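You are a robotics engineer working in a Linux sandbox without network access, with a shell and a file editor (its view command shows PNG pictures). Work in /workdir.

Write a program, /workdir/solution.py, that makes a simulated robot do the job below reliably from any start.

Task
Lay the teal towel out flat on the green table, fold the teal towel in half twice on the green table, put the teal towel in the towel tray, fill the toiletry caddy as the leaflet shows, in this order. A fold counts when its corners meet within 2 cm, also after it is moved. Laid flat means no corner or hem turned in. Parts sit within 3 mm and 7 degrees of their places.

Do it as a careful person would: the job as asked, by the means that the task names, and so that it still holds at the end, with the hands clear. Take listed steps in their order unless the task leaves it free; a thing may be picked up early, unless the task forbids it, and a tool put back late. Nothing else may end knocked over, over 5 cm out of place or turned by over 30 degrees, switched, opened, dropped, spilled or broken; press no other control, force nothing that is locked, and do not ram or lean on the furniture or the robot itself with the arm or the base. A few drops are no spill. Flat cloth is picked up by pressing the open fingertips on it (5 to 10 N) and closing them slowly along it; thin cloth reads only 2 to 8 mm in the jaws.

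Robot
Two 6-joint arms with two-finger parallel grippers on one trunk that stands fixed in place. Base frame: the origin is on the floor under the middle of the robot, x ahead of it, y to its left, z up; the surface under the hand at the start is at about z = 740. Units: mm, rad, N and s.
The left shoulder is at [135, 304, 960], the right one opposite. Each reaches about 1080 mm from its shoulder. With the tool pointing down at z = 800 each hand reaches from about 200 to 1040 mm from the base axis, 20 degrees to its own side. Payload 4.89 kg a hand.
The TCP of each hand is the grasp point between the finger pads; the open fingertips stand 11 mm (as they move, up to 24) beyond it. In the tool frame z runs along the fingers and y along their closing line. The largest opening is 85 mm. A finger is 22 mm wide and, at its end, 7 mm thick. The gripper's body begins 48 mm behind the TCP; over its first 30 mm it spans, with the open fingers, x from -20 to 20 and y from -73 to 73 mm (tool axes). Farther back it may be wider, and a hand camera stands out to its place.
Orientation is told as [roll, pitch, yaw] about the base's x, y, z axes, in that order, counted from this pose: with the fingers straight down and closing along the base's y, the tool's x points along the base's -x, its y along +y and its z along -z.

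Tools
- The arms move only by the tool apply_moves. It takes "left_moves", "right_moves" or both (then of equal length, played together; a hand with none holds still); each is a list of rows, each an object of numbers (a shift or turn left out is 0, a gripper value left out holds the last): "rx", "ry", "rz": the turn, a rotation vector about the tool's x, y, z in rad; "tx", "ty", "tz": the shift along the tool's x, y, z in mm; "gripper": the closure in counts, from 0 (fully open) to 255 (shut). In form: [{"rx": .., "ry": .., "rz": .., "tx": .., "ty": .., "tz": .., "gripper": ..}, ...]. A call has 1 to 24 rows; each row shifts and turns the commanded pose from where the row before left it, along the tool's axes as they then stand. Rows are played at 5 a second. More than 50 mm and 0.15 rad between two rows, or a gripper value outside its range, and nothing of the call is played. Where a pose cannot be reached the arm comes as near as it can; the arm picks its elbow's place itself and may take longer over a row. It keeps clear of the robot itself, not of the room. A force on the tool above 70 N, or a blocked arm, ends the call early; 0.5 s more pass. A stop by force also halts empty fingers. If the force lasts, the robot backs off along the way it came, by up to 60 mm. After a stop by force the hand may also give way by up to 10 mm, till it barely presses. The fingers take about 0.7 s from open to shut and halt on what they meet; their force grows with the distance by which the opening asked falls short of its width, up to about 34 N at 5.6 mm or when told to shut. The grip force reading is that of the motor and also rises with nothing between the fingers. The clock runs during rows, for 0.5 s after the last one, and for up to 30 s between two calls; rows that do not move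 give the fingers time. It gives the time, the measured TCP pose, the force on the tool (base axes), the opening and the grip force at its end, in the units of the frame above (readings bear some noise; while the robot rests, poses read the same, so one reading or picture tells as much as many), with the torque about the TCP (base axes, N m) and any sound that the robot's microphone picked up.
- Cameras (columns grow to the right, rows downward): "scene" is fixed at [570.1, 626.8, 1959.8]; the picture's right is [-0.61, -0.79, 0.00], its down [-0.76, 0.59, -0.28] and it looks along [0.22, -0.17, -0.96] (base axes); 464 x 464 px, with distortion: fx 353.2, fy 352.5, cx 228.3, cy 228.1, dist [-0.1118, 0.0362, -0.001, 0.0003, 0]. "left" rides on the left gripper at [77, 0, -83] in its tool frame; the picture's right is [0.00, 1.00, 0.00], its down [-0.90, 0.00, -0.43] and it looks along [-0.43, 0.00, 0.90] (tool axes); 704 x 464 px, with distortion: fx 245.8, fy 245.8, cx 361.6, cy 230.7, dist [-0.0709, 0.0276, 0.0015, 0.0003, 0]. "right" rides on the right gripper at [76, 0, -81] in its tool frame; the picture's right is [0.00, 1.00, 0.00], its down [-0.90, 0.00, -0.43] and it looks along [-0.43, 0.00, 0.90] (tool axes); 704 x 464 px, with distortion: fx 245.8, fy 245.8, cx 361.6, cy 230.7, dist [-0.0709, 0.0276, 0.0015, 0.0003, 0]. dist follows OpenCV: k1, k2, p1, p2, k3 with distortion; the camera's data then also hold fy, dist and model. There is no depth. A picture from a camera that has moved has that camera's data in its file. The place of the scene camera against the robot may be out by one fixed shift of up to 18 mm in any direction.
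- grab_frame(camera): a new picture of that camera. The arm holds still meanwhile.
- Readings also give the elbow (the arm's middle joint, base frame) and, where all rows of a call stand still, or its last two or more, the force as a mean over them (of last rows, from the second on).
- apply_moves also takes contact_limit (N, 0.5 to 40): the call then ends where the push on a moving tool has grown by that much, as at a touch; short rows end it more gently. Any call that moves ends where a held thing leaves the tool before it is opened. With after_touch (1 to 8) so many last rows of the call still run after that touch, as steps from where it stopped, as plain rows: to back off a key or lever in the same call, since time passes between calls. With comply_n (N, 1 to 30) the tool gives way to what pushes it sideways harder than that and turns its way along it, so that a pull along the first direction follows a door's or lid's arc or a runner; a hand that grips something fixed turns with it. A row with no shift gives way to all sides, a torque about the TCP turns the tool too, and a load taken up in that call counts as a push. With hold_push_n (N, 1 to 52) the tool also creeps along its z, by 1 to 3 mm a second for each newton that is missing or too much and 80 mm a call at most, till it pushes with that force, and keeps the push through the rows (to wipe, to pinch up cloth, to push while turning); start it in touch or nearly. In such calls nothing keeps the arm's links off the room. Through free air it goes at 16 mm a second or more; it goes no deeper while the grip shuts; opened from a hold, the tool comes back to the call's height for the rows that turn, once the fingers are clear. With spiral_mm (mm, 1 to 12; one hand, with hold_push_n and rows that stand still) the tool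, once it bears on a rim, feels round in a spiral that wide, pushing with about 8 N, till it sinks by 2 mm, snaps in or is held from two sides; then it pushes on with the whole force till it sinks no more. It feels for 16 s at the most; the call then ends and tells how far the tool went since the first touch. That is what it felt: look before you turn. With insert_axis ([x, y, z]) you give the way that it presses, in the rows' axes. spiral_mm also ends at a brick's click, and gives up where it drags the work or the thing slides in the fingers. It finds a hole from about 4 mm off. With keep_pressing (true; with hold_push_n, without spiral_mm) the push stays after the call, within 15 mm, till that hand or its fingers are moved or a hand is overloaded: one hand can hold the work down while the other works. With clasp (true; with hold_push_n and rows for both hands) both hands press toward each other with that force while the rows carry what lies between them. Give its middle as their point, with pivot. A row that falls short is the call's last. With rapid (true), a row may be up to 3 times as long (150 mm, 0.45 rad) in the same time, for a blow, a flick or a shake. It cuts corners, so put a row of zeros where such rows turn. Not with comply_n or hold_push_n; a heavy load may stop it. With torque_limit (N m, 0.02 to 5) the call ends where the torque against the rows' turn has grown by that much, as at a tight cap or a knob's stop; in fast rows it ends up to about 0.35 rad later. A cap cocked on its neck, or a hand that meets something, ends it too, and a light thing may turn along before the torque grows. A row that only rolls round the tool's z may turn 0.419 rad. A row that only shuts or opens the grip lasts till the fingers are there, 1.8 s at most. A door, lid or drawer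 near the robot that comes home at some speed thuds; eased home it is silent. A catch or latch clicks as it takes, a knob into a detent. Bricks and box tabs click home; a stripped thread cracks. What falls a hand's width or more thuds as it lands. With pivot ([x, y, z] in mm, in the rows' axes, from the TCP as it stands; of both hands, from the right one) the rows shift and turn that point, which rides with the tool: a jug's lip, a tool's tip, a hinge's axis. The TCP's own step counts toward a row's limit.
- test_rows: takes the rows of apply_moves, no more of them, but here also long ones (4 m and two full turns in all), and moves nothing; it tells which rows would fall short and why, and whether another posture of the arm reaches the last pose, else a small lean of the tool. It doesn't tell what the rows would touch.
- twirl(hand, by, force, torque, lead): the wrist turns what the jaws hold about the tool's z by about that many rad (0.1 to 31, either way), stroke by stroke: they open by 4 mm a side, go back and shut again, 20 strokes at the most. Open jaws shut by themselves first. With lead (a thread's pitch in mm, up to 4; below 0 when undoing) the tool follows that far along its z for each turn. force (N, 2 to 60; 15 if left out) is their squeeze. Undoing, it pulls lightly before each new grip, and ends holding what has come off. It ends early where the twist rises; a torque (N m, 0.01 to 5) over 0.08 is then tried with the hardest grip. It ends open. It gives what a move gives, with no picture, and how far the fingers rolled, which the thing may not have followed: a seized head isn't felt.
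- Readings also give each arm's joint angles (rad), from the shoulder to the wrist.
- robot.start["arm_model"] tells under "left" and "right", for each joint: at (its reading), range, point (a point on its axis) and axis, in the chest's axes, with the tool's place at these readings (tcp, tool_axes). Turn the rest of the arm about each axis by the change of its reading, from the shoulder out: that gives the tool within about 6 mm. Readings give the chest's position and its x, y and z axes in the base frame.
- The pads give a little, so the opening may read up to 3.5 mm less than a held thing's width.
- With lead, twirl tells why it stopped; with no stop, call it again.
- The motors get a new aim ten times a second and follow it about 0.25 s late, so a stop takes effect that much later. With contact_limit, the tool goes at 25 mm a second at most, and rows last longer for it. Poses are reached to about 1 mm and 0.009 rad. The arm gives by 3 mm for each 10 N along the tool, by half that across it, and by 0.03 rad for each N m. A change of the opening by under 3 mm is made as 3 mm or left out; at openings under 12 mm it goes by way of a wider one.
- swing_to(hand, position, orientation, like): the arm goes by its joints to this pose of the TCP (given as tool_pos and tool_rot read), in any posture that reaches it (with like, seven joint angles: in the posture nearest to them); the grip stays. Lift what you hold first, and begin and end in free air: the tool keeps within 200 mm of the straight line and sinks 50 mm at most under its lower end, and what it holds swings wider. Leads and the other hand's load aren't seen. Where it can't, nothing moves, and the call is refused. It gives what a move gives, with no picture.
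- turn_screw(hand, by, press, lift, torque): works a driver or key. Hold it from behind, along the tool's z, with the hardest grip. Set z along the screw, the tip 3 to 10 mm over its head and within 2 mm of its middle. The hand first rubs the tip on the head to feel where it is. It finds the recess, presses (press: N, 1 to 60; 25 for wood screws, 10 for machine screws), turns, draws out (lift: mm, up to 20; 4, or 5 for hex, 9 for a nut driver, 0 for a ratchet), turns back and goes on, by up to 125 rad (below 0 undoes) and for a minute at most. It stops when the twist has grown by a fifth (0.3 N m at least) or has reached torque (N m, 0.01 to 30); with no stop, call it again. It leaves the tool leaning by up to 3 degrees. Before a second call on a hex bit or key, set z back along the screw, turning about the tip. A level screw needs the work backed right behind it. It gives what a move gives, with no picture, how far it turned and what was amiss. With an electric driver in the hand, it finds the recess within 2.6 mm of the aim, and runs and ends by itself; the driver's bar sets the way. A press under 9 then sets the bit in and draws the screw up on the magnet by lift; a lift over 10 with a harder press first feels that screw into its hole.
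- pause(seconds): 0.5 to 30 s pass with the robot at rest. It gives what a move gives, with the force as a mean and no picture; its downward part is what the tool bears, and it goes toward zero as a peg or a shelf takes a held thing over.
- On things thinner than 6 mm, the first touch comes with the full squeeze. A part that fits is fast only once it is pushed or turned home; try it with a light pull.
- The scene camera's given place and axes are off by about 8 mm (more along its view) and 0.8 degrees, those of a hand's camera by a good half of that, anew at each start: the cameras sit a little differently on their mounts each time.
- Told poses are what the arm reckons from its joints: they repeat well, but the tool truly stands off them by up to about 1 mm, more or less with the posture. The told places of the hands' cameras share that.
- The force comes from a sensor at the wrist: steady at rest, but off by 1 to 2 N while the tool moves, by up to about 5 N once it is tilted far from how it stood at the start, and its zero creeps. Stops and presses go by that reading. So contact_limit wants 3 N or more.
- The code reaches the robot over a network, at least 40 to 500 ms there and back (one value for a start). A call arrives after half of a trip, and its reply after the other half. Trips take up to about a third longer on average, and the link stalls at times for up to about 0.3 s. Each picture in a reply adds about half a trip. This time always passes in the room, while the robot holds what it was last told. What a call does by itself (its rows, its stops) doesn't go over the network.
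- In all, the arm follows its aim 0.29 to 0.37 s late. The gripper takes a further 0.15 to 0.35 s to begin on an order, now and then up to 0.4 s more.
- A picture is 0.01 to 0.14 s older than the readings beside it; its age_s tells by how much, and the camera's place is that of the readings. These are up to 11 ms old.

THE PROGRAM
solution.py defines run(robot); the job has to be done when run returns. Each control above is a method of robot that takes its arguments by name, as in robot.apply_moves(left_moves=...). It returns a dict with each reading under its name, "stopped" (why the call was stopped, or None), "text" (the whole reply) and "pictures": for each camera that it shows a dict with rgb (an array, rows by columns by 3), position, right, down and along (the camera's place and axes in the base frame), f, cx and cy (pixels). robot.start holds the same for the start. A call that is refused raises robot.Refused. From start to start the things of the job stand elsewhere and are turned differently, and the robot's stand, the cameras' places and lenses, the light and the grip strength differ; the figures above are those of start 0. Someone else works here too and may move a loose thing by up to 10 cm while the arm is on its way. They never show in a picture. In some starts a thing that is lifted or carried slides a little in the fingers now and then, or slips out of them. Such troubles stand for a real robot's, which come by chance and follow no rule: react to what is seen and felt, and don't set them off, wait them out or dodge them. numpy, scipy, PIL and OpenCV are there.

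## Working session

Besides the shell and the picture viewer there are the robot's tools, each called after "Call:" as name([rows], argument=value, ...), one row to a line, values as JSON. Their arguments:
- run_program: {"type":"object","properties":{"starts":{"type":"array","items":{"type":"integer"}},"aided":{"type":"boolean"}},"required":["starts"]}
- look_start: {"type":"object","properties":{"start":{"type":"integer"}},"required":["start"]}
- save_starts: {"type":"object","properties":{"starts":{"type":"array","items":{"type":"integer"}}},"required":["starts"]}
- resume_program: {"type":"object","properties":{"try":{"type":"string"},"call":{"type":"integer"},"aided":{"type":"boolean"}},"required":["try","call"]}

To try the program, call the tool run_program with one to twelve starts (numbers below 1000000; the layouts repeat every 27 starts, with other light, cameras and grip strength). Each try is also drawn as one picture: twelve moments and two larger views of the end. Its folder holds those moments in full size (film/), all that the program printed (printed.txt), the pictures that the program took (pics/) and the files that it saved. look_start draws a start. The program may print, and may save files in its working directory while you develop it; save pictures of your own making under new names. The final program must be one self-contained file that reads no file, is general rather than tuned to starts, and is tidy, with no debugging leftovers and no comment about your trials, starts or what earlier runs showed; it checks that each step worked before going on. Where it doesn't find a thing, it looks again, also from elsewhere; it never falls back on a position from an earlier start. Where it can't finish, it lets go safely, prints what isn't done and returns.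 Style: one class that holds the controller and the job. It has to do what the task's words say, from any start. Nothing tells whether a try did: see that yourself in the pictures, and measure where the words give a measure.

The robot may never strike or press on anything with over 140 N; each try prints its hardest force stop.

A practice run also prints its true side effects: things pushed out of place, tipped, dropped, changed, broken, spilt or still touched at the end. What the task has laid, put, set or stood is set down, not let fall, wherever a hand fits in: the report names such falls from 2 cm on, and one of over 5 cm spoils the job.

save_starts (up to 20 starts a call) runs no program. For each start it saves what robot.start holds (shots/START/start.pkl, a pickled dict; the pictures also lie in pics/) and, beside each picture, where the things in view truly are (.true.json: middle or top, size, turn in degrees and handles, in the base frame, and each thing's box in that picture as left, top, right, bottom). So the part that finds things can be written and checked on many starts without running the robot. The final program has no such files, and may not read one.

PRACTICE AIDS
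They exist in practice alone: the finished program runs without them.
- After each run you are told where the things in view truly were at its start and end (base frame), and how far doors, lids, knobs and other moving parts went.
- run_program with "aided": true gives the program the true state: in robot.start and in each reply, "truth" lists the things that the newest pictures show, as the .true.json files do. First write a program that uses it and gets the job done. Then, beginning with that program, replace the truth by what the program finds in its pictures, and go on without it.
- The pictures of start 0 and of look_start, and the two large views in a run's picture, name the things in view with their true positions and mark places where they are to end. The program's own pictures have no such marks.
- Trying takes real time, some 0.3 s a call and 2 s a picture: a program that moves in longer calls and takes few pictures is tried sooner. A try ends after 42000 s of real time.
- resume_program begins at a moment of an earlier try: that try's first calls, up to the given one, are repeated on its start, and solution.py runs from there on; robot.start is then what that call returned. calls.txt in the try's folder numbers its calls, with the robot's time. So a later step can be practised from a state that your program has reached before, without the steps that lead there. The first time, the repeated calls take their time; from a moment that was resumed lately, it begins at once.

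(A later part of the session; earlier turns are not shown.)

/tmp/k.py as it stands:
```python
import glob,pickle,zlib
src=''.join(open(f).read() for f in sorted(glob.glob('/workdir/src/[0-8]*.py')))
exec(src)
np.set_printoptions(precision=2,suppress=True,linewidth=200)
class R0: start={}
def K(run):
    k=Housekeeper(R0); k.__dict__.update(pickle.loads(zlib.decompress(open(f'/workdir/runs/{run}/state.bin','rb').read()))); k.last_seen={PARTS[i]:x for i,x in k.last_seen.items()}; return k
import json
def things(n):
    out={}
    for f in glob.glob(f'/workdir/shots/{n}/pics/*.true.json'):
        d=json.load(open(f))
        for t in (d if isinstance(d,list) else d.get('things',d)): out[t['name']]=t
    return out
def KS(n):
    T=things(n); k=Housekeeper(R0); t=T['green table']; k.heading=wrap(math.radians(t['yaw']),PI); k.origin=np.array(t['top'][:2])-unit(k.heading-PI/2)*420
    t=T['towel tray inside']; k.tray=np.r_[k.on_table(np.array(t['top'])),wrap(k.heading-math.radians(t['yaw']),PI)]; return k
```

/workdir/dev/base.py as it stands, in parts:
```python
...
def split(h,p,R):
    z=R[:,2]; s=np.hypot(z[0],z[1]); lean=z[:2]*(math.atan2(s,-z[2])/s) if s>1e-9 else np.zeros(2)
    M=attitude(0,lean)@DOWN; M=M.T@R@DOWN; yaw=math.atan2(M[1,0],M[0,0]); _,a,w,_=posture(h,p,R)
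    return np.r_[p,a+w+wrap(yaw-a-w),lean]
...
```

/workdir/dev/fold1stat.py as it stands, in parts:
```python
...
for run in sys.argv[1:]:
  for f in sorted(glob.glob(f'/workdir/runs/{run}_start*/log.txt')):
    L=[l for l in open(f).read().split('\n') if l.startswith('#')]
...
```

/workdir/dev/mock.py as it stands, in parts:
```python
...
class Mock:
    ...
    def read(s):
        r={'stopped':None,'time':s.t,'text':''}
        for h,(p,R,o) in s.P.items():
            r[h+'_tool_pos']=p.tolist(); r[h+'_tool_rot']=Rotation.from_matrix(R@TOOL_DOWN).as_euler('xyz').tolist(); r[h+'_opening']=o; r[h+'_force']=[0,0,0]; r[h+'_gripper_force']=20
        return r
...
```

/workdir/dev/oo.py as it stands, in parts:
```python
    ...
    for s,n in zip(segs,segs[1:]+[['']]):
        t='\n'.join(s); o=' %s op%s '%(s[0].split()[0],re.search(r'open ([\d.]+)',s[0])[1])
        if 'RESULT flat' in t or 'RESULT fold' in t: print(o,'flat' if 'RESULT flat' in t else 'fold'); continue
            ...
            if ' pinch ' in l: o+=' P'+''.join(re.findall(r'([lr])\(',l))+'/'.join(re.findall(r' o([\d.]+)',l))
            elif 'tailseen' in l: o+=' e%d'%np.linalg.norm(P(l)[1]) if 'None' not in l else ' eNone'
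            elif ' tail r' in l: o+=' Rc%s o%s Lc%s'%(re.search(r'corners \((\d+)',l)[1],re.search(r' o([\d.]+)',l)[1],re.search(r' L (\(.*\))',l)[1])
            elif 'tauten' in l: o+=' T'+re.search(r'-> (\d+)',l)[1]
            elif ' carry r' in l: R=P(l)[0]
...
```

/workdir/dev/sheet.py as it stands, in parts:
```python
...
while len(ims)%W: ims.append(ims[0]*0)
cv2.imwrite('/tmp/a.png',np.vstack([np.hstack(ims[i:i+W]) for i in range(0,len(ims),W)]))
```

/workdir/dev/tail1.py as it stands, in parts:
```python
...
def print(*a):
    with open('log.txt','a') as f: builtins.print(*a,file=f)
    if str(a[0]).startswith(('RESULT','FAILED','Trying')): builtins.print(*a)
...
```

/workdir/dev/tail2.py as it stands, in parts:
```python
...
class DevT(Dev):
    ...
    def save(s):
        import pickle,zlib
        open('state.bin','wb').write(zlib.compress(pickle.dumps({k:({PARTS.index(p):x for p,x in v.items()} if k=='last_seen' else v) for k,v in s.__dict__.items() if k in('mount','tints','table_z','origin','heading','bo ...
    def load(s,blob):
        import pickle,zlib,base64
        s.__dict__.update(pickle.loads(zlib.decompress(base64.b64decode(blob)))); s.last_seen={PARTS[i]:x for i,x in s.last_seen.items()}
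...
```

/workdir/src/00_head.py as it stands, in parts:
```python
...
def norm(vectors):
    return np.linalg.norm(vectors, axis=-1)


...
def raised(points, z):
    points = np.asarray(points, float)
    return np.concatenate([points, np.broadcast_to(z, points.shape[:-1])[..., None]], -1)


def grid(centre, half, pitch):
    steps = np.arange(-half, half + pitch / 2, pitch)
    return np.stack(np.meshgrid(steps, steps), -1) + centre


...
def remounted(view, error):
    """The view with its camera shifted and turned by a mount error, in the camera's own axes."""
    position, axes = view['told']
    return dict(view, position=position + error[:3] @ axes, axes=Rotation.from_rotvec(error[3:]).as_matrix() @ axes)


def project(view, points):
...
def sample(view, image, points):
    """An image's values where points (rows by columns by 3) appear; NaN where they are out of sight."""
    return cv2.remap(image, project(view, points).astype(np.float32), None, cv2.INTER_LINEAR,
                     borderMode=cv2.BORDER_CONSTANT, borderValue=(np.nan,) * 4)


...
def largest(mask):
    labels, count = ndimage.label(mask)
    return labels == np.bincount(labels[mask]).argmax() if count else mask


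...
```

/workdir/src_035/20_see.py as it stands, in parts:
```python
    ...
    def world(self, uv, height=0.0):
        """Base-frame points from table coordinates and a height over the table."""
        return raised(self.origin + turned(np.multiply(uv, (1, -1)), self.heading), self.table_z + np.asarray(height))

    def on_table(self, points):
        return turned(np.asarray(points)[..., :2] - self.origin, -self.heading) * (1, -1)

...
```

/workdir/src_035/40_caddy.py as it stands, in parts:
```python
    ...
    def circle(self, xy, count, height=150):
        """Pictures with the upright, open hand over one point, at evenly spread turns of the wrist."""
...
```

```bash
cd /workdir; python3 dev/oo.py 035 2>&1 | sed 's/ flap\[[0-9, ]*\]//' | grep -v "fold$" | cut -c1-100 | head -70; python3 - <<'E'
import pickle
s=pickle.load(open('/workdir/shots/0/start.pkl','rb'))
print([ (j['range']) for j in s['arm_model']['right']['joints']] if 'joints' in s['arm_model']['right'] else s['arm_model']['right'])
E
ls runs/042_start3/pics | head -60 | tr '\n' ' '; cat dev/tails.py
```

```text
035_start0
 #42 op0.26  Pl5.3 Pl6.9 Pl5.3 Pr5.3 T500 Pl7.1 T268
 #127 op1.0  flat
 #142 op1.0  flat
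 #229 op0.28  Pl0.0 !the fingers did not catc
 #242 op0.28  Pl7.6 !the towel's lowest corne
 #272 op0.31  Pl6.9 !an arm was held up.
 #293 op0.32  Pl4.4 !the towel's lowest corne
 #325 op0.31  Pl7.1
 #343 op0.28  Pl8.1 Pl6.9 Pl4.4 Pr5.3 T500 Pl5.5 T266
035_start1
 #42 op0.26  Pl2.0 Pl0.0 !the fingers did not catc
 #71 op0.25  Pl7.0 Pl8.6 !the towel's lowest corne
 #125 op0.24  Pl2.7 Pl5.5 Pr7.0 !an arm was held up.
 #173 op0.36  Pl3.9 Pr7.0 T499 Pl3.9 T256
 #218 op1.0  flat
 #345 op0.24  Pl8.6
 #363 op0.18  Pl0.0 !the fingers did not catc
 #376 op0.17  Pl6.2 Pl2.3 Pr5.5 T498 Pl6.6 T257
035_start7
 #43 op0.26  Pl5.9 Pr5.6 T454 !a corner of the towel is
 #85 op0.33  Pl7.3 Pl6.4 Pl7.3 !no diagonal of the towel
 #142 op0.34  Pl0.0 !the fingers did not catc
 #154 op0.34  Pl6.4 Pl8.4 !the towel's lowest corne
 #203 op0.27  Pl8.1
 #221 op0.21  Pl5.6 Pl6.4 !the towel's lowest corne
 #269 op0.29  Pl7.3 Pl8.1 Pl6.4 !the towel's lowest corne
 #334 op0.35  Pl4.8 Pl5.9 !the towel's lowest corne
 #382 op0.26  Pl7.6 !the towel's lowest corne
 #414 op0.23  Pl11.5
 #432 op0.19  Pl6.4 Pl6.7 Pl6.7 !the towel slipped from t
 #480 op0.21  Pl10.1 Pl9.5 Pl7.3 !the towel's lowest corne
 #550 op0.26  Pl8.4 !the towel's lowest corne
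 #581 op0.27  Pl8.1 Pl7.3 !the towel's lowest corne
 #637 op0.25  Pl7.6
 #655 op0.19  Pl5.9 Pl3.1 Pr6.7 T483 Pl5.9 !an arm was held up.
035_start9
 #42 op0.26  Pl5.2 !the towel's lowest corne
 #75 op0.35  Pl0.0 !the fingers did not catc
 #87 op0.35  Pl7.2 Pl4.1 Pr7.2 T496 !a corner of the towel is
 #143 op0.3  Pl1.7 !an arm was held up.
 #158 op0.3  Pl8.1
 #176 op0.21  Pl6.1 !the towel's lowest corne
 #207 op0.26  Pl4.3 !the towel's lowest corne
 #238 op0.33  Pl6.1 Pl4.9 Pr9.6 T412 !the hands do not hold a 
 #283 op0.26  Pl0.0 !the fingers did not catc
 #295 op0.26  Pl9.9
 #313 op0.2  Pl6.4 Pl8.4 Pl11.3 !no diagonal of the towel
 #383 op0.34  Pl8.1 !the towel's lowest corne
035_start12
 #42 op0.26  Pl6.4 Pr7.2 T497 Pl5.6 T215
 #86 op0.75  Pl6.0 Pr6.0 T500 Pl5.6 T263
 #129 op1.0  flat
 #191 op0.27  Pl5.2 !the towel slipped from t
 #206 op0.27  Pl8.8 !the towel's lowest corne
 #238 op0.23  Pl7.6 Pl6.0 Pr6.8 T499 Pl6.4 T271
 #299 op1.0  flat
 #424 op0.26  Pl12.8
 #442 op0.17  Pl6.0 Pl35.2 !the fingers met somethin
 #475 op0.27  Pl4.8 !the towel's lowest corne
035_start13
 #43 op0.26  Pl6.1 Pr4.0 T498 Pl6.7 T250
 #88 op0.98  Prl5.1/6.1 !an arm was held up.
 #107 op0.32  Pl6.4 Pr3.5 T495 Pl6.4 T256
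 #151 op0.97  flat
 #166 op1.0  flat
 #229 op0.27  Pl0.0 !the fingers did not catc
 #241 op0.27  Pl7.7 Pl6.4 Pl7.7 !the towel's lowest corne
 #306 op0.21  Pl7.2 !the towel's lowest corne
 #334 op0.33  Pl7.7 !the towel's lowest corne
{'at': [0.4688, 0.33877, 0.0, 1.39312, 1.73206, 1.57115, 0.46827], 'range': [[-2.96706, 2.96706], [-1.65806, 1.95477], [0.0, 0.0], [0.03491, 2.86234], [-1.15192, 4.76475], [-2.96706, 2.96706], [-3.05433, 3.05433]], 'point': [[60.0, -420.0, 0.0], [-2.4, -296.9, 0.0], [-2.4, -296.9, 0.0], [182.8, -349.9, 400.8], [528.0, -175.1, 338.0], [470.6, -61.8, 338.0], [559.9, -16.6, 238.0]], 'axis': [[0.0, 0.0, 1.0], [-0.4519, 0.8921, 0.0], [0.0, 0.0, 0.0], [-0.4519, 0.8921, 0.0], [0.4519, -0.8921, 0.0], [-0.8921, -0.4519, -0.0002], [0.0003, -0.0001, -1.0]], 'slides': [False, False, False, False, False, False, False], 'tcp': [559.9, -16.6, 96.0], 'tool_axes': [[-1.0, -0.0006, -0.0003], [-0.0006, 1.0, -0.0001], [0.0003, -0.0001, -1.0]]}
000_left.json 000_left.png 000_right.json 000_right.png 000_scene.json 000_scene.png 004_scene.json 004_scene.png 006_right.json 006_right.png 009_right.json 009_right.png 011_right.json 011_right.png 014_right.json 014_right.png 017_right.json 017_right.png 019_right.json 019_right.png 023_left.json 023_left.png 026_left.json 026_left.png 028_left.json 028_left.png 031_left.json 031_left.png 034_left.json 034_left.png 036_left.json 036_left.png 039_left.json 039_left.png 041_left.json 041_left.png 044_left.json 044_left.png 046_left.json 046_left.png 049_left.json 049_left.png 052_left.json 052_left.png 054_left.json 054_left.png 067_right.json 067_right.png 069_right.json 069_right.png 082_left.json 082_left.png 084_left.json 084_left.png 090_left.json 090_left.png 092_left.json 092_left.png 101_right.json 101_right.png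 import re,glob,sys,json,pickle,zlib,os,numpy as np,cv2
from PIL import Image
exec(''.join(open(f'/workdir/src/{n}.py').read() for n in('00_head','10_motion','20_see')))
tup=lambda l:np.array([[float(x) for x in m.split(',')] for m in re.findall(r'\((-?\d+,-?\d+,-?\d+)\)',l)])
def ortho(d,call,u0,u1,v0,v1,Q,text,px=300,z=5,after=True):
    pics=[os.path.basename(f)[:-4] for f in sorted(glob.glob(d+'/pics/*.png')) if not os.path.basename(f).startswith('000')]
    calls=[int(l.split()[0]) for l in open(d+'/calls.txt') if 'grab_frame' in l]
    p=pics[min(i for i,c in enumerate(calls) if c>=call) if after else max(i for i,c in enumerate(calls) if c<=call)]
    class R: start={}
    k=Housekeeper(R); k.__dict__.update(pickle.loads(zlib.decompress(open(d+'/state.bin','rb').read())))
    j=json.load(open(f'{d}/pics/{p}.json')); cam=p.split('_')[1]
    view=remounted(dict(j,told=(np.array(j['position']),np.array([j['right'],j['down'],j['along']]))),k.mount[cam])
    pitch=(u1-u0)/px
    G=np.stack(np.meshgrid(np.arange(px)*pitch+u0,np.arange(v1,v0,-pitch)),-1)
    im=np.nan_to_num(sample(view,np.float32(Image.open(f'{d}/pics/{p}.png').convert('RGB')),k.world(G,z))).astype(np.uint8)
    for q in Q: cv2.circle(im,(int((q[0]-u0)/pitch),int((v1-q[1])/pitch)),2,(255,0,0),-1)
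    cv2.putText(im,text,(2,11),0,.4,(255,255,0)); return im
def sheet(ims,out,cols=4):
    while len(ims)%cols: ims.append(ims[0]*0)
    Image.fromarray(np.vstack([np.hstack(ims[i:i+cols]) for i in range(0,len(ims),cols)])).save(out)
if __name__=='__main__':
    A=[];B=[]
    for f in sorted(glob.glob(f'/workdir/runs/{sys.argv[1]}_start*/log.txt')):
        L=[l for l in open(f).read().split('\n') if l.startswith(('#','Try'))]
        for i,l in enumerate(L):
            if re.search(r'carry l\(-?\d+,\d+,5[89]\d\) \|',l) and 'carry l' in L[i+1]:
                H=tup(l); T=tup(L[i+1]); d=np.sort(norm(H[1:]-H[0])); n=int(L[i+1].split()[0][1:])
                res=L[i+2].split('tail')[1] if ' tail ' in L[i+2] else 'none'
                m=re.search(r'\((-?\d+),(-?\d+)\) f(\d+).* d (\d+)',res)
                low=H[1:,2].argmin(); err=norm(T[1+low,:2]-[float(m[1]),float(m[2])]) if m else -1
                (A if d[0]<45 else B).append((f[:-8],n,T[1:],'%s #%d c%.0f e%.0f %s'%(f[23:-8],n,d[0],err,'f%s d%s'%(m[3],m[4]) if m else ''),err))
    for name,X in (('corner',A),('other',B)):
        e=np.array([x[4] for x in X]); print(name,len(X),'good',((e>=0)&(e<12)).sum(),'false',(e>=12).sum(),'none',(e<0).sum())
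        sheet([ortho(d,n,-260,160,0,300,Q,t) for d,n,Q,t,e in X if not 0<=e<12][:24],f'/tmp/{name}.png')
```

```bash
cd /workdir; cat > dev/tailp.py <<'E'
import re,glob,sys,json,os
from PIL import Image
exec(open('/tmp/k.py').read())
tup=lambda l:np.array([[float(x) for x in m.split(',')] for m in re.findall(r'\((-?\d+,-?\d+,-?\d+)\)',l)])
def views(d,call,k,n=2):
    pics=[os.path.basename(f)[:-4] for f in sorted(glob.glob(d+'/pics/*.png')) if not os.path.basename(f).startswith('000')]
    calls=[int(l.split()[0]) for l in open(d+'/calls.txt') if 'grab_frame' in l]
    i=max(i for i,c in enumerate(calls) if c<=call); out=[]
    for p in pics[i-n+1:i+1]:
        j=json.load(open(f'{d}/pics/{p}.json')); cam=p.split('_')[1]
        out.append(remounted(dict(j,rgb=np.array(Image.open(f'{d}/pics/{p}.png').convert('RGB')),told=(np.array(j['position']),np.array([j['right'],j['down'],j['along']]))),k.mount[cam]))
    return out
def cases(run):
    for f in sorted(glob.glob(f'/workdir/runs/{run}_start*/log.txt')):
        k=K(f.split('/')[-2])
        for l in open(f):
            if 'tailseen' in l and 'None' not in l:
                T=tup(l); yield f[:-8],int(l.split()[0][1:]),k,T[0],T[1],T[2:]
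def sheet(ims,out,cols):
    while len(ims)%cols: ims.append(ims[0]*0)
    Image.fromarray(np.vstack([np.hstack(ims[i:i+cols]) for i in range(0,len(ims),cols)])).save(out)
if __name__=='__main__':
    ims=[]
    for d,n,k,seen,err,Q in cases(sys.argv[1]):
        if not float(sys.argv[2])<=norm(err)<float(sys.argv[3]): continue
        for v in views(d,n,k):
            im=v['rgb'].copy(); c=project(v,k.world(Q[:,:2],Q[:,2])); s=project(v,k.world(seen[:2],seen[2]))
            for q in c: cv2.circle(im,tuple(int(x) for x in q),2,(255,0,0),-1)
            cv2.circle(im,tuple(int(x) for x in s),3,(255,255,0),1)
            x,y=c[Q[:,2].argmin()].astype(int); im=np.pad(im,((300,300),(300,300),(0,0)))[y+300-120:y+300+40,x+300-80:x+300+80].copy()
            cv2.putText(im,'%s#%d e%d'%(d.split('start')[1],n,norm(err)),(2,11),0,.4,(255,255,0)); ims.append(im)
    sheet(ims[:48],'/tmp/a.png',8)
E
python3 dev/tailp.py 042 25 999
```

```text
(no output)
```

View /tmp/a.png

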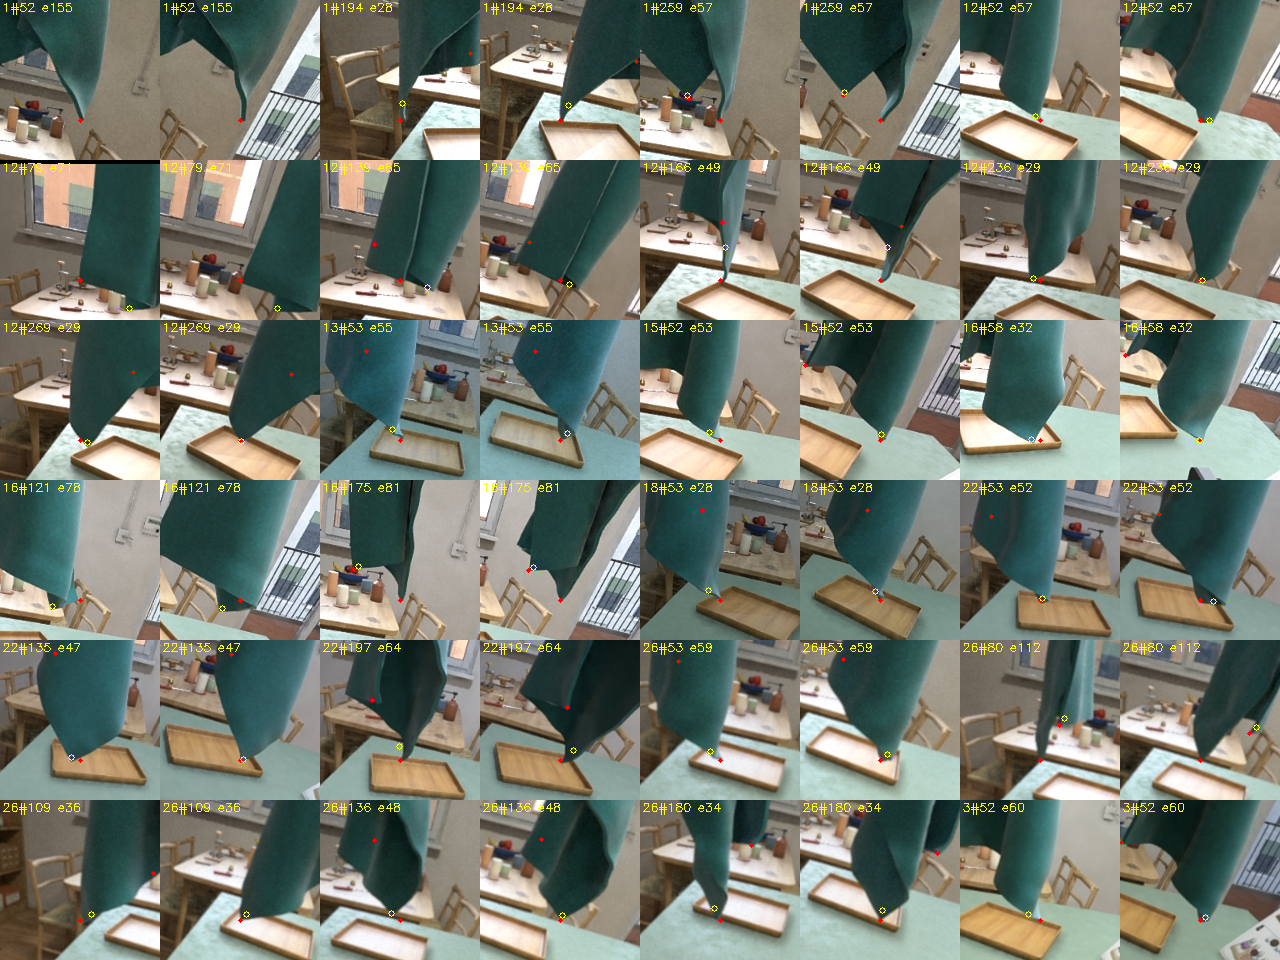

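```bash
cd /workdir; grep -A7 "^#4[67] " runs/042_start16/log.txt | cut -c1-150 | head -9; grep -A7 "^#129 " runs/042_start9/log.txt | cut -c1-150; grep -A9 "^#188 " runs/042_start12/log.txt | cut -c1-150; cat > /tmp/t.py <<'E'
import sys; sys.argv=['x']; exec(open('/workdir/dev/tailp.py').read().split("if __name__")[0])
ims=[]
for d,n,k,seen,err,Q in cases('042'):
    s=int(d.split('start')[1])
    if not ((s==16 and n<80) or (s==9 and 125<n<160) or (s==12 and 184<n<220)): continue
    for v in views(d,n,k):
        im=v['rgb'].copy(); c=project(v,k.world(Q[:,:2],Q[:,2])); p=project(v,k.world(seen[:2],seen[2]))
        for q in c: cv2.circle(im,tuple(int(x) for x in q),2,(255,0,0),-1)
        cv2.circle(im,tuple(int(x) for x in p),3,(255,255,0),1)
        x,y=c[Q[:,2].argmin()].astype(int); im=np.pad(im,((300,300),(300,300),(0,0)))[y+300-120:y+300+40,x+300-80:x+300+80].copy()
        cv2.putText(im,'%s#%d e%d'%(s,n,norm(err)),(2,11),0,.4,(255,255,0)); ims.append(im)
sheet(ims,'/tmp/a.png',8)
E
python3 /tmp/t.py
```

```text
#46 t102 pinch l(94,154,4) o6.9 | x54 l0.00
#46 t102   flatspot [-188.   28.    0.]
#47 t108  carry l(-51,201,686) | (-26,275,472) (-88,261,233) (-84,149,315) (-33,205,672) open 0.11 top 707
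#52 t119 tailseen (-105,254,239) err(-5,-5,5) | (-31,280,472) (-100,260,234) (-83,141,316) (-33,205,672) open 0.12 top 707
#58 t131 tailseen (-122,246,248) err(-25,-16,14) | (-34,280,472) (-97,262,234) (-82,137,316) (-34,205,672) open 0.12 top 707
#64 t142 tailseen (-104,254,237) err(-3,-4,3) | (-30,281,473) (-102,258,234) (-83,143,315) (-33,205,672) open 0.12 top 707
#70 t154 tailseen (-109,250,241) err(-13,-11,8) | (-33,278,472) (-96,261,233) (-83,139,316) (-34,205,672) open 0.12 top 707
Trying again: the towel's lowest corner was not caught.
#75 t166   flatspot [-188.   28.    0.]
#129 t325 pinch l(-45,195,9) o8.1 | x55 l0.00
#129 t325   flatspot [-206.   46.    0.]
#130 t331  carry l(-80,199,687) | (-86,148,601) (-88,272,378) (6,205,358) (-91,184,536) open 0.13 top 710
#134 t337 tailseen (-4,210,363) err(-8,-2,5) | (-86,147,601) (-93,275,379) (4,212,358) (-90,187,535) open 0.12 top 710
#140 t350 tailseen (0,207,364) err(-2,-2,6) | (-86,147,601) (-90,276,379) (3,210,358) (-91,188,535) open 0.12 top 710
#146 t362 tailseen (-6,208,366) err(-8,-2,8) | (-86,147,601) (-90,276,379) (2,210,358) (-91,189,535) open 0.13 top 710
#152 t376 tailseen (19,212,357) err(18,4,-1) | (-86,148,601) (-90,274,379) (1,208,358) (-92,189,535) open 0.12 top 710
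Trying again: the towel's lowest corner was not caught.
#157 t389   flatspot [-206.   46.    0.]
#188 t506 pinch l(-52,191,4) o6.8 | x62 l0.00
#188 t506   flatspot [-146.   28.    0.]
#189 t512  carry l(-8,204,686) OFF(5,0,-4) | (-24,163,675) (2,208,335) (57,226,245) (35,177,463) open 0.1 top 701
#193 t519 tailseen (65,225,246) err(6,0,1) | (-24,163,675) (0,204,335) (59,225,245) (34,173,463) open 0.11 top 701
#199 t533 tailseen (51,221,249) err(-8,-2,4) | (-25,163,675) (1,204,335) (59,223,245) (34,173,463) open 0.1 top 701
#205 t545 tailseen (51,221,250) err(-7,-3,5) | (-25,163,675) (1,204,335) (59,225,245) (34,173,463) open 0.11 top 701
#211 t558 tailseen (46,220,253) err(-13,-3,8) | (-25,163,675) (1,204,335) (59,223,245) (35,174,463) open 0.1 top 701
#213 t566 tail r(48,219,278) o2.4 R to corners (55,73,194,408) L (46,228,351,449)
    #214 stopped in row 10 (right hand): the held thing left the tool; the comm | stopped in row 10 (right hand): the held thing left the tool; the co
#214 t568  carry r(-102,160,363) OFF(88,34,-21) l(97,75,520) OFF(5,-102,139) | (73,37,525) (140,50,169) (206,3,80) (118,42,291) open 0.12 top 535
Trying again: the towel slipped from the fingers.
```

View /tmp/a.png

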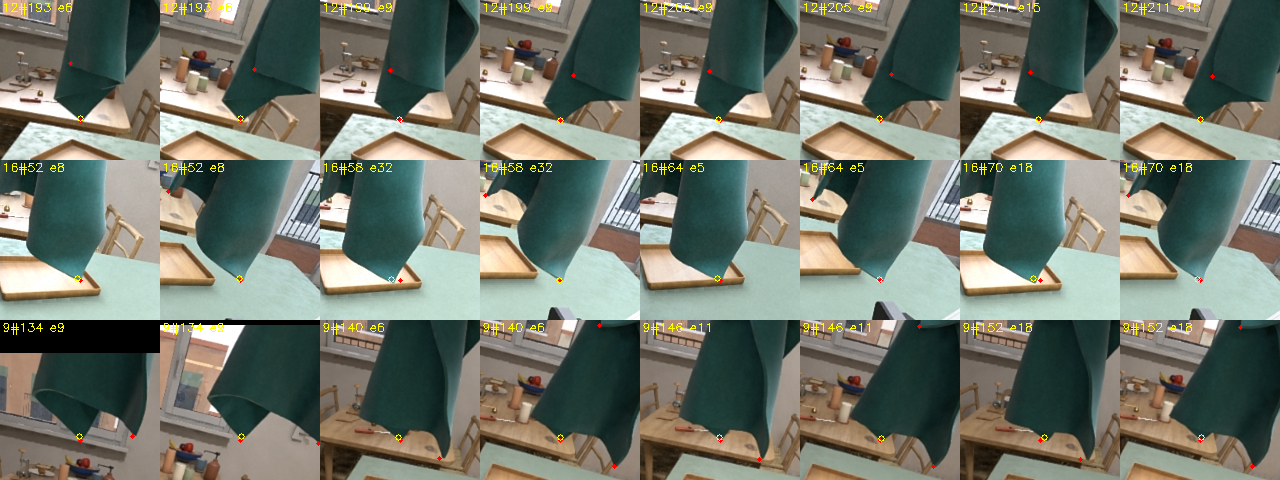

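```bash
cd /workdir; cat > /tmp/t.py <<'E'
import sys,time; sys.argv=['x']; exec(open('/workdir/dev/tailp.py').read().split("if __name__")[0])
E=[];ims=[]
for d,n,k,seen,err,Q in cases('042'):
    V=views(d,n,k); low=Q[Q[:,2].argmin()]; top=Q[Q[:,2].argmax()]
    for v in V:
        rgb=cv2.GaussianBlur(v['rgb'].astype(np.float32),(0,0),.7); v['tint']=np.log(rgb+6)@np.float32([[1,0,0],[-1,-1,1],[0,1,0]])-k.tints['right'][1]
    t0=time.time()
    cells=grid(k.world((top[0],200))[:2],140,5).reshape(-1,2); hs=np.arange(150,480,3.)
    space=raised(np.tile(cells,(len(hs),1,1)),k.table_z+hs[:,None])
    hull=np.all([sample(v,v['tint'],space)[...,0]<-.125 for v in V],0)
    hull=largest(hull.reshape(len(hs),57,57)).reshape(len(hs),-1)
    pts=space[hull]; z=np.sort(pts[:,2])[8]
    band=pts[np.abs(pts[:,2]-z-18)<10]; c=np.r_[k.on_table(band.mean(0)),z+18-740]
    E.append(np.r_[c-low,err]); 
    if norm((c-low)[:2])>38 or not 10<(c-low)[2]<36: print(d[-8:],n,(c-low).round(),err,len(band))
E=np.array(E); print(len(E),E.mean(0),E.std(0),np.median(np.abs(E),0),time.time()-t0)
E
python3 /tmp/t.py
```

```text
2_start0 52 [160. -62. -12.] [ -9. -11.  14.] 563
2_start0 107 [175. -20. -33.] [-7. -2.  8.] 526
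2_start1 52 [ 72. -96.  38.] [  79. -132.   22.] 2098
2_start1 91 [206.  21. -49.] [2. 1. 2.] 1121
2_start1 155 [ 20. -54.  27.] [0. 0. 3.] 6119
2_start1 194 [138.  29.  48.] [-7.  5. 27.] 1770
2_start1 232 [188.  34. -43.] [6. 2. 1.] 444
2_start1 259 [109. -40.  32.] [ 37. -42.  15.] 3311
_start12 52 [99. -6.  3.] [-50. -12.  26.] 666
_start12 79 [116.  65. -25.] [ 24.  62. -27.] 2053
_start12 106 [ 96.  24. -16.] [ 6.  4. -3.] 700
_start12 112 [ 96.  25. -21.] [ 6.  5. -2.] 656
_start12 139 [172.   8. -24.] [ 56.  30. -15.] 2145
_start12 166 [100. -11.  54.] [27.  1. 42.] 999
_start12 193 [53. -5.  7.] [6. 0. 1.] 884
_start12 199 [59. -6.  1.] [-8. -2.  4.] 676
_start12 205 [58. -7.  1.] [-7. -3.  5.] 691
_start12 211 [60. -6.  1.] [-13.  -3.   8.] 668
_start12 236 [110.  14.  10.] [-27.  -7.  11.] 1174
_start12 242 [181.  28. -41.] [-4.  0.  5.] 374
_start12 269 [170.   5. -38.] [ 26.   6. -13.] 496
_start13 53 [133. -43.  21.] [-46.  -4.  31.] 883
_start13 80 [87.  7. -1.] [-6.  3.  6.] 824
_start13 145 [ 59. -11.  15.] [-2. -1. 11.] 399
_start13 183 [158.  14. -21.] [20.  8. -4.] 772
_start15 52 [104.  -8.   5.] [-41. -23.  26.] 641
_start15 79 [75. 29. 41.] [ 4.  4. 13.] 1071
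_start16 52 [165.  10. -42.] [-5. -5.  5.] 724
_start16 58 [163.   6. -48.] [-25. -16.  14.] 660
_start16 64 [173.  11. -63.] [-3. -4.  3.] 607
_start16 70 [164.   8. -50.] [-13. -11.   8.] 578
_start16 121 [ -1. -31.   4.] [-60. -50.  -1.] 900
_start16 175 [56. -5. 24.] [-33. -65.  36.] 376
_start16 202 [73. -5.  3.] [-5. -3.  7.] 954
_start18 53 [151. -65.  -1.] [-18. -13.  18.] 619
_start18 80 [61.  4.  4.] [-7.  5.  3.] 1036
_start18 107 [81. -1. 24.] [ 8. -2. -1.] 557
_start22 53 [139. -18.  -8.] [-46.   8.  25.] 729
_start22 80 [66.  8. -1.] [-4.  2.  1.] 707
_start22 107 [68. -3. -4.] [ 9.  0. -2.] 677
_start22 135 [128.   6. -10.] [-41.  -7.  22.] 785
_start22 141 [142.   6. -34.] [-5.  0.  5.] 548
_start22 169 [ 71.  17. -14.] [-5.  5.  2.] 484
_start22 197 [ 77. -21.  37.] [-50.   2.  41.] 935
_start22 235 [145.  16. -20.] [-8.  1.  6.] 634
_start22 273 [184.   7. -39.] [-2.  0.  1.] 639
_start26 53 [165. -45.  -9.] [-50.  -6.  32.] 512
_start26 80 [81.  8. 49.] [-72.  41.  76.] 687
_start26 109 [114.  13.  -7.] [36.  3. -3.] 789
_start26 180 [187. -39.  -9.] [-22.  -7.  25.] 453
2_start3 52 [94. -7. 10.] [-49. -23.  27.] 665
2_start3 79 [145.  35. -23.] [-6. 10.  8.] 610
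2_start3 145 [128.  46. -27.] [20. 12. -5.] 373
2_start3 223 [142. -27. -13.] [ 10. -12.   7.] 968
2_start3 274 [169.  12. -20.] [ 35.  24. -16.] 2146
2_start7 53 [150. -57. -10.] [-14.  -8.  14.] 579
2_start7 93 [44.  5. 16.] [7. 1. 3.] 415
2_start9 52 [142. -26.  -1.] [ -3. -12.   9.] 706
2_start9 79 [55. -0.  9.] [7. 0. 5.] 661
2_start9 85 [63. -3.  0.] [-5. -2.  6.] 507
2_start9 140 [ 67. -10.  -1.] [-2. -2.  6.] 807
2_start9 146 [ 69. -10.  -1.] [-8. -2.  8.] 807
2_start9 152 [74. -4. -7.] [18.  4. -1.] 687
2_start9 176 [52. 19. 18.] [0. 2. 3.] 1777
2_start9 203 [ -4. -18. -19.] [-70.  -9. -18.] 1019
2_start9 230 [131.  30. -12.] [141.  35. -24.] 2108
2_start9 257 [ 76.  44. -18.] [  0.  60. -16.] 1328
79 [94.39 -2.3  -0.82 -4.1  -2.19  7.92] [57.71 26.36 25.51 30.48 22.73 15.24] [87.33 11.06 19.24  8.    4.    7.  ] 0.055852413177490234
```

```bash
cd /workdir; cat > dev/drapep.py <<'E'
import sys; run=sys.argv[1]; sys.argv=['x']; exec(open('/workdir/dev/tailp.py').read().split("if __name__")[0])
ims=[]
for f in sorted(glob.glob(f'/workdir/runs/{run}_start*/log.txt')):
    k=K(f.split('/')[-2]); L=[l for l in open(f) if l.startswith('#') and 'flatspot' not in l]
    for i,l in enumerate(L):
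        if ' drape ' in l and 'tauten' in L[i-2]:
            n=int(l.split()[0][1:]); v=views(f[:-8],n,k,1)[0]; nxt=[x for x in L[i:] if ' SEE ' in x or 'letgo' in x]
            im=cv2.resize(v['rgb'],None,fx=.45,fy=.45,interpolation=cv2.INTER_AREA)
            cv2.putText(im,'%s#%d T%s op%s'%(f.split('start')[1][:-8],n,re.search(r'-> (\d+)',L[i-2])[1],re.search(r'open ([\d.]+)',nxt[0])[1]),(2,14),0,.5,(255,0,0),2); ims.append(im)
sheet(ims,'/tmp/a.png',4)
E
python3 dev/drapep.py 042
```

```text
(no output)
```

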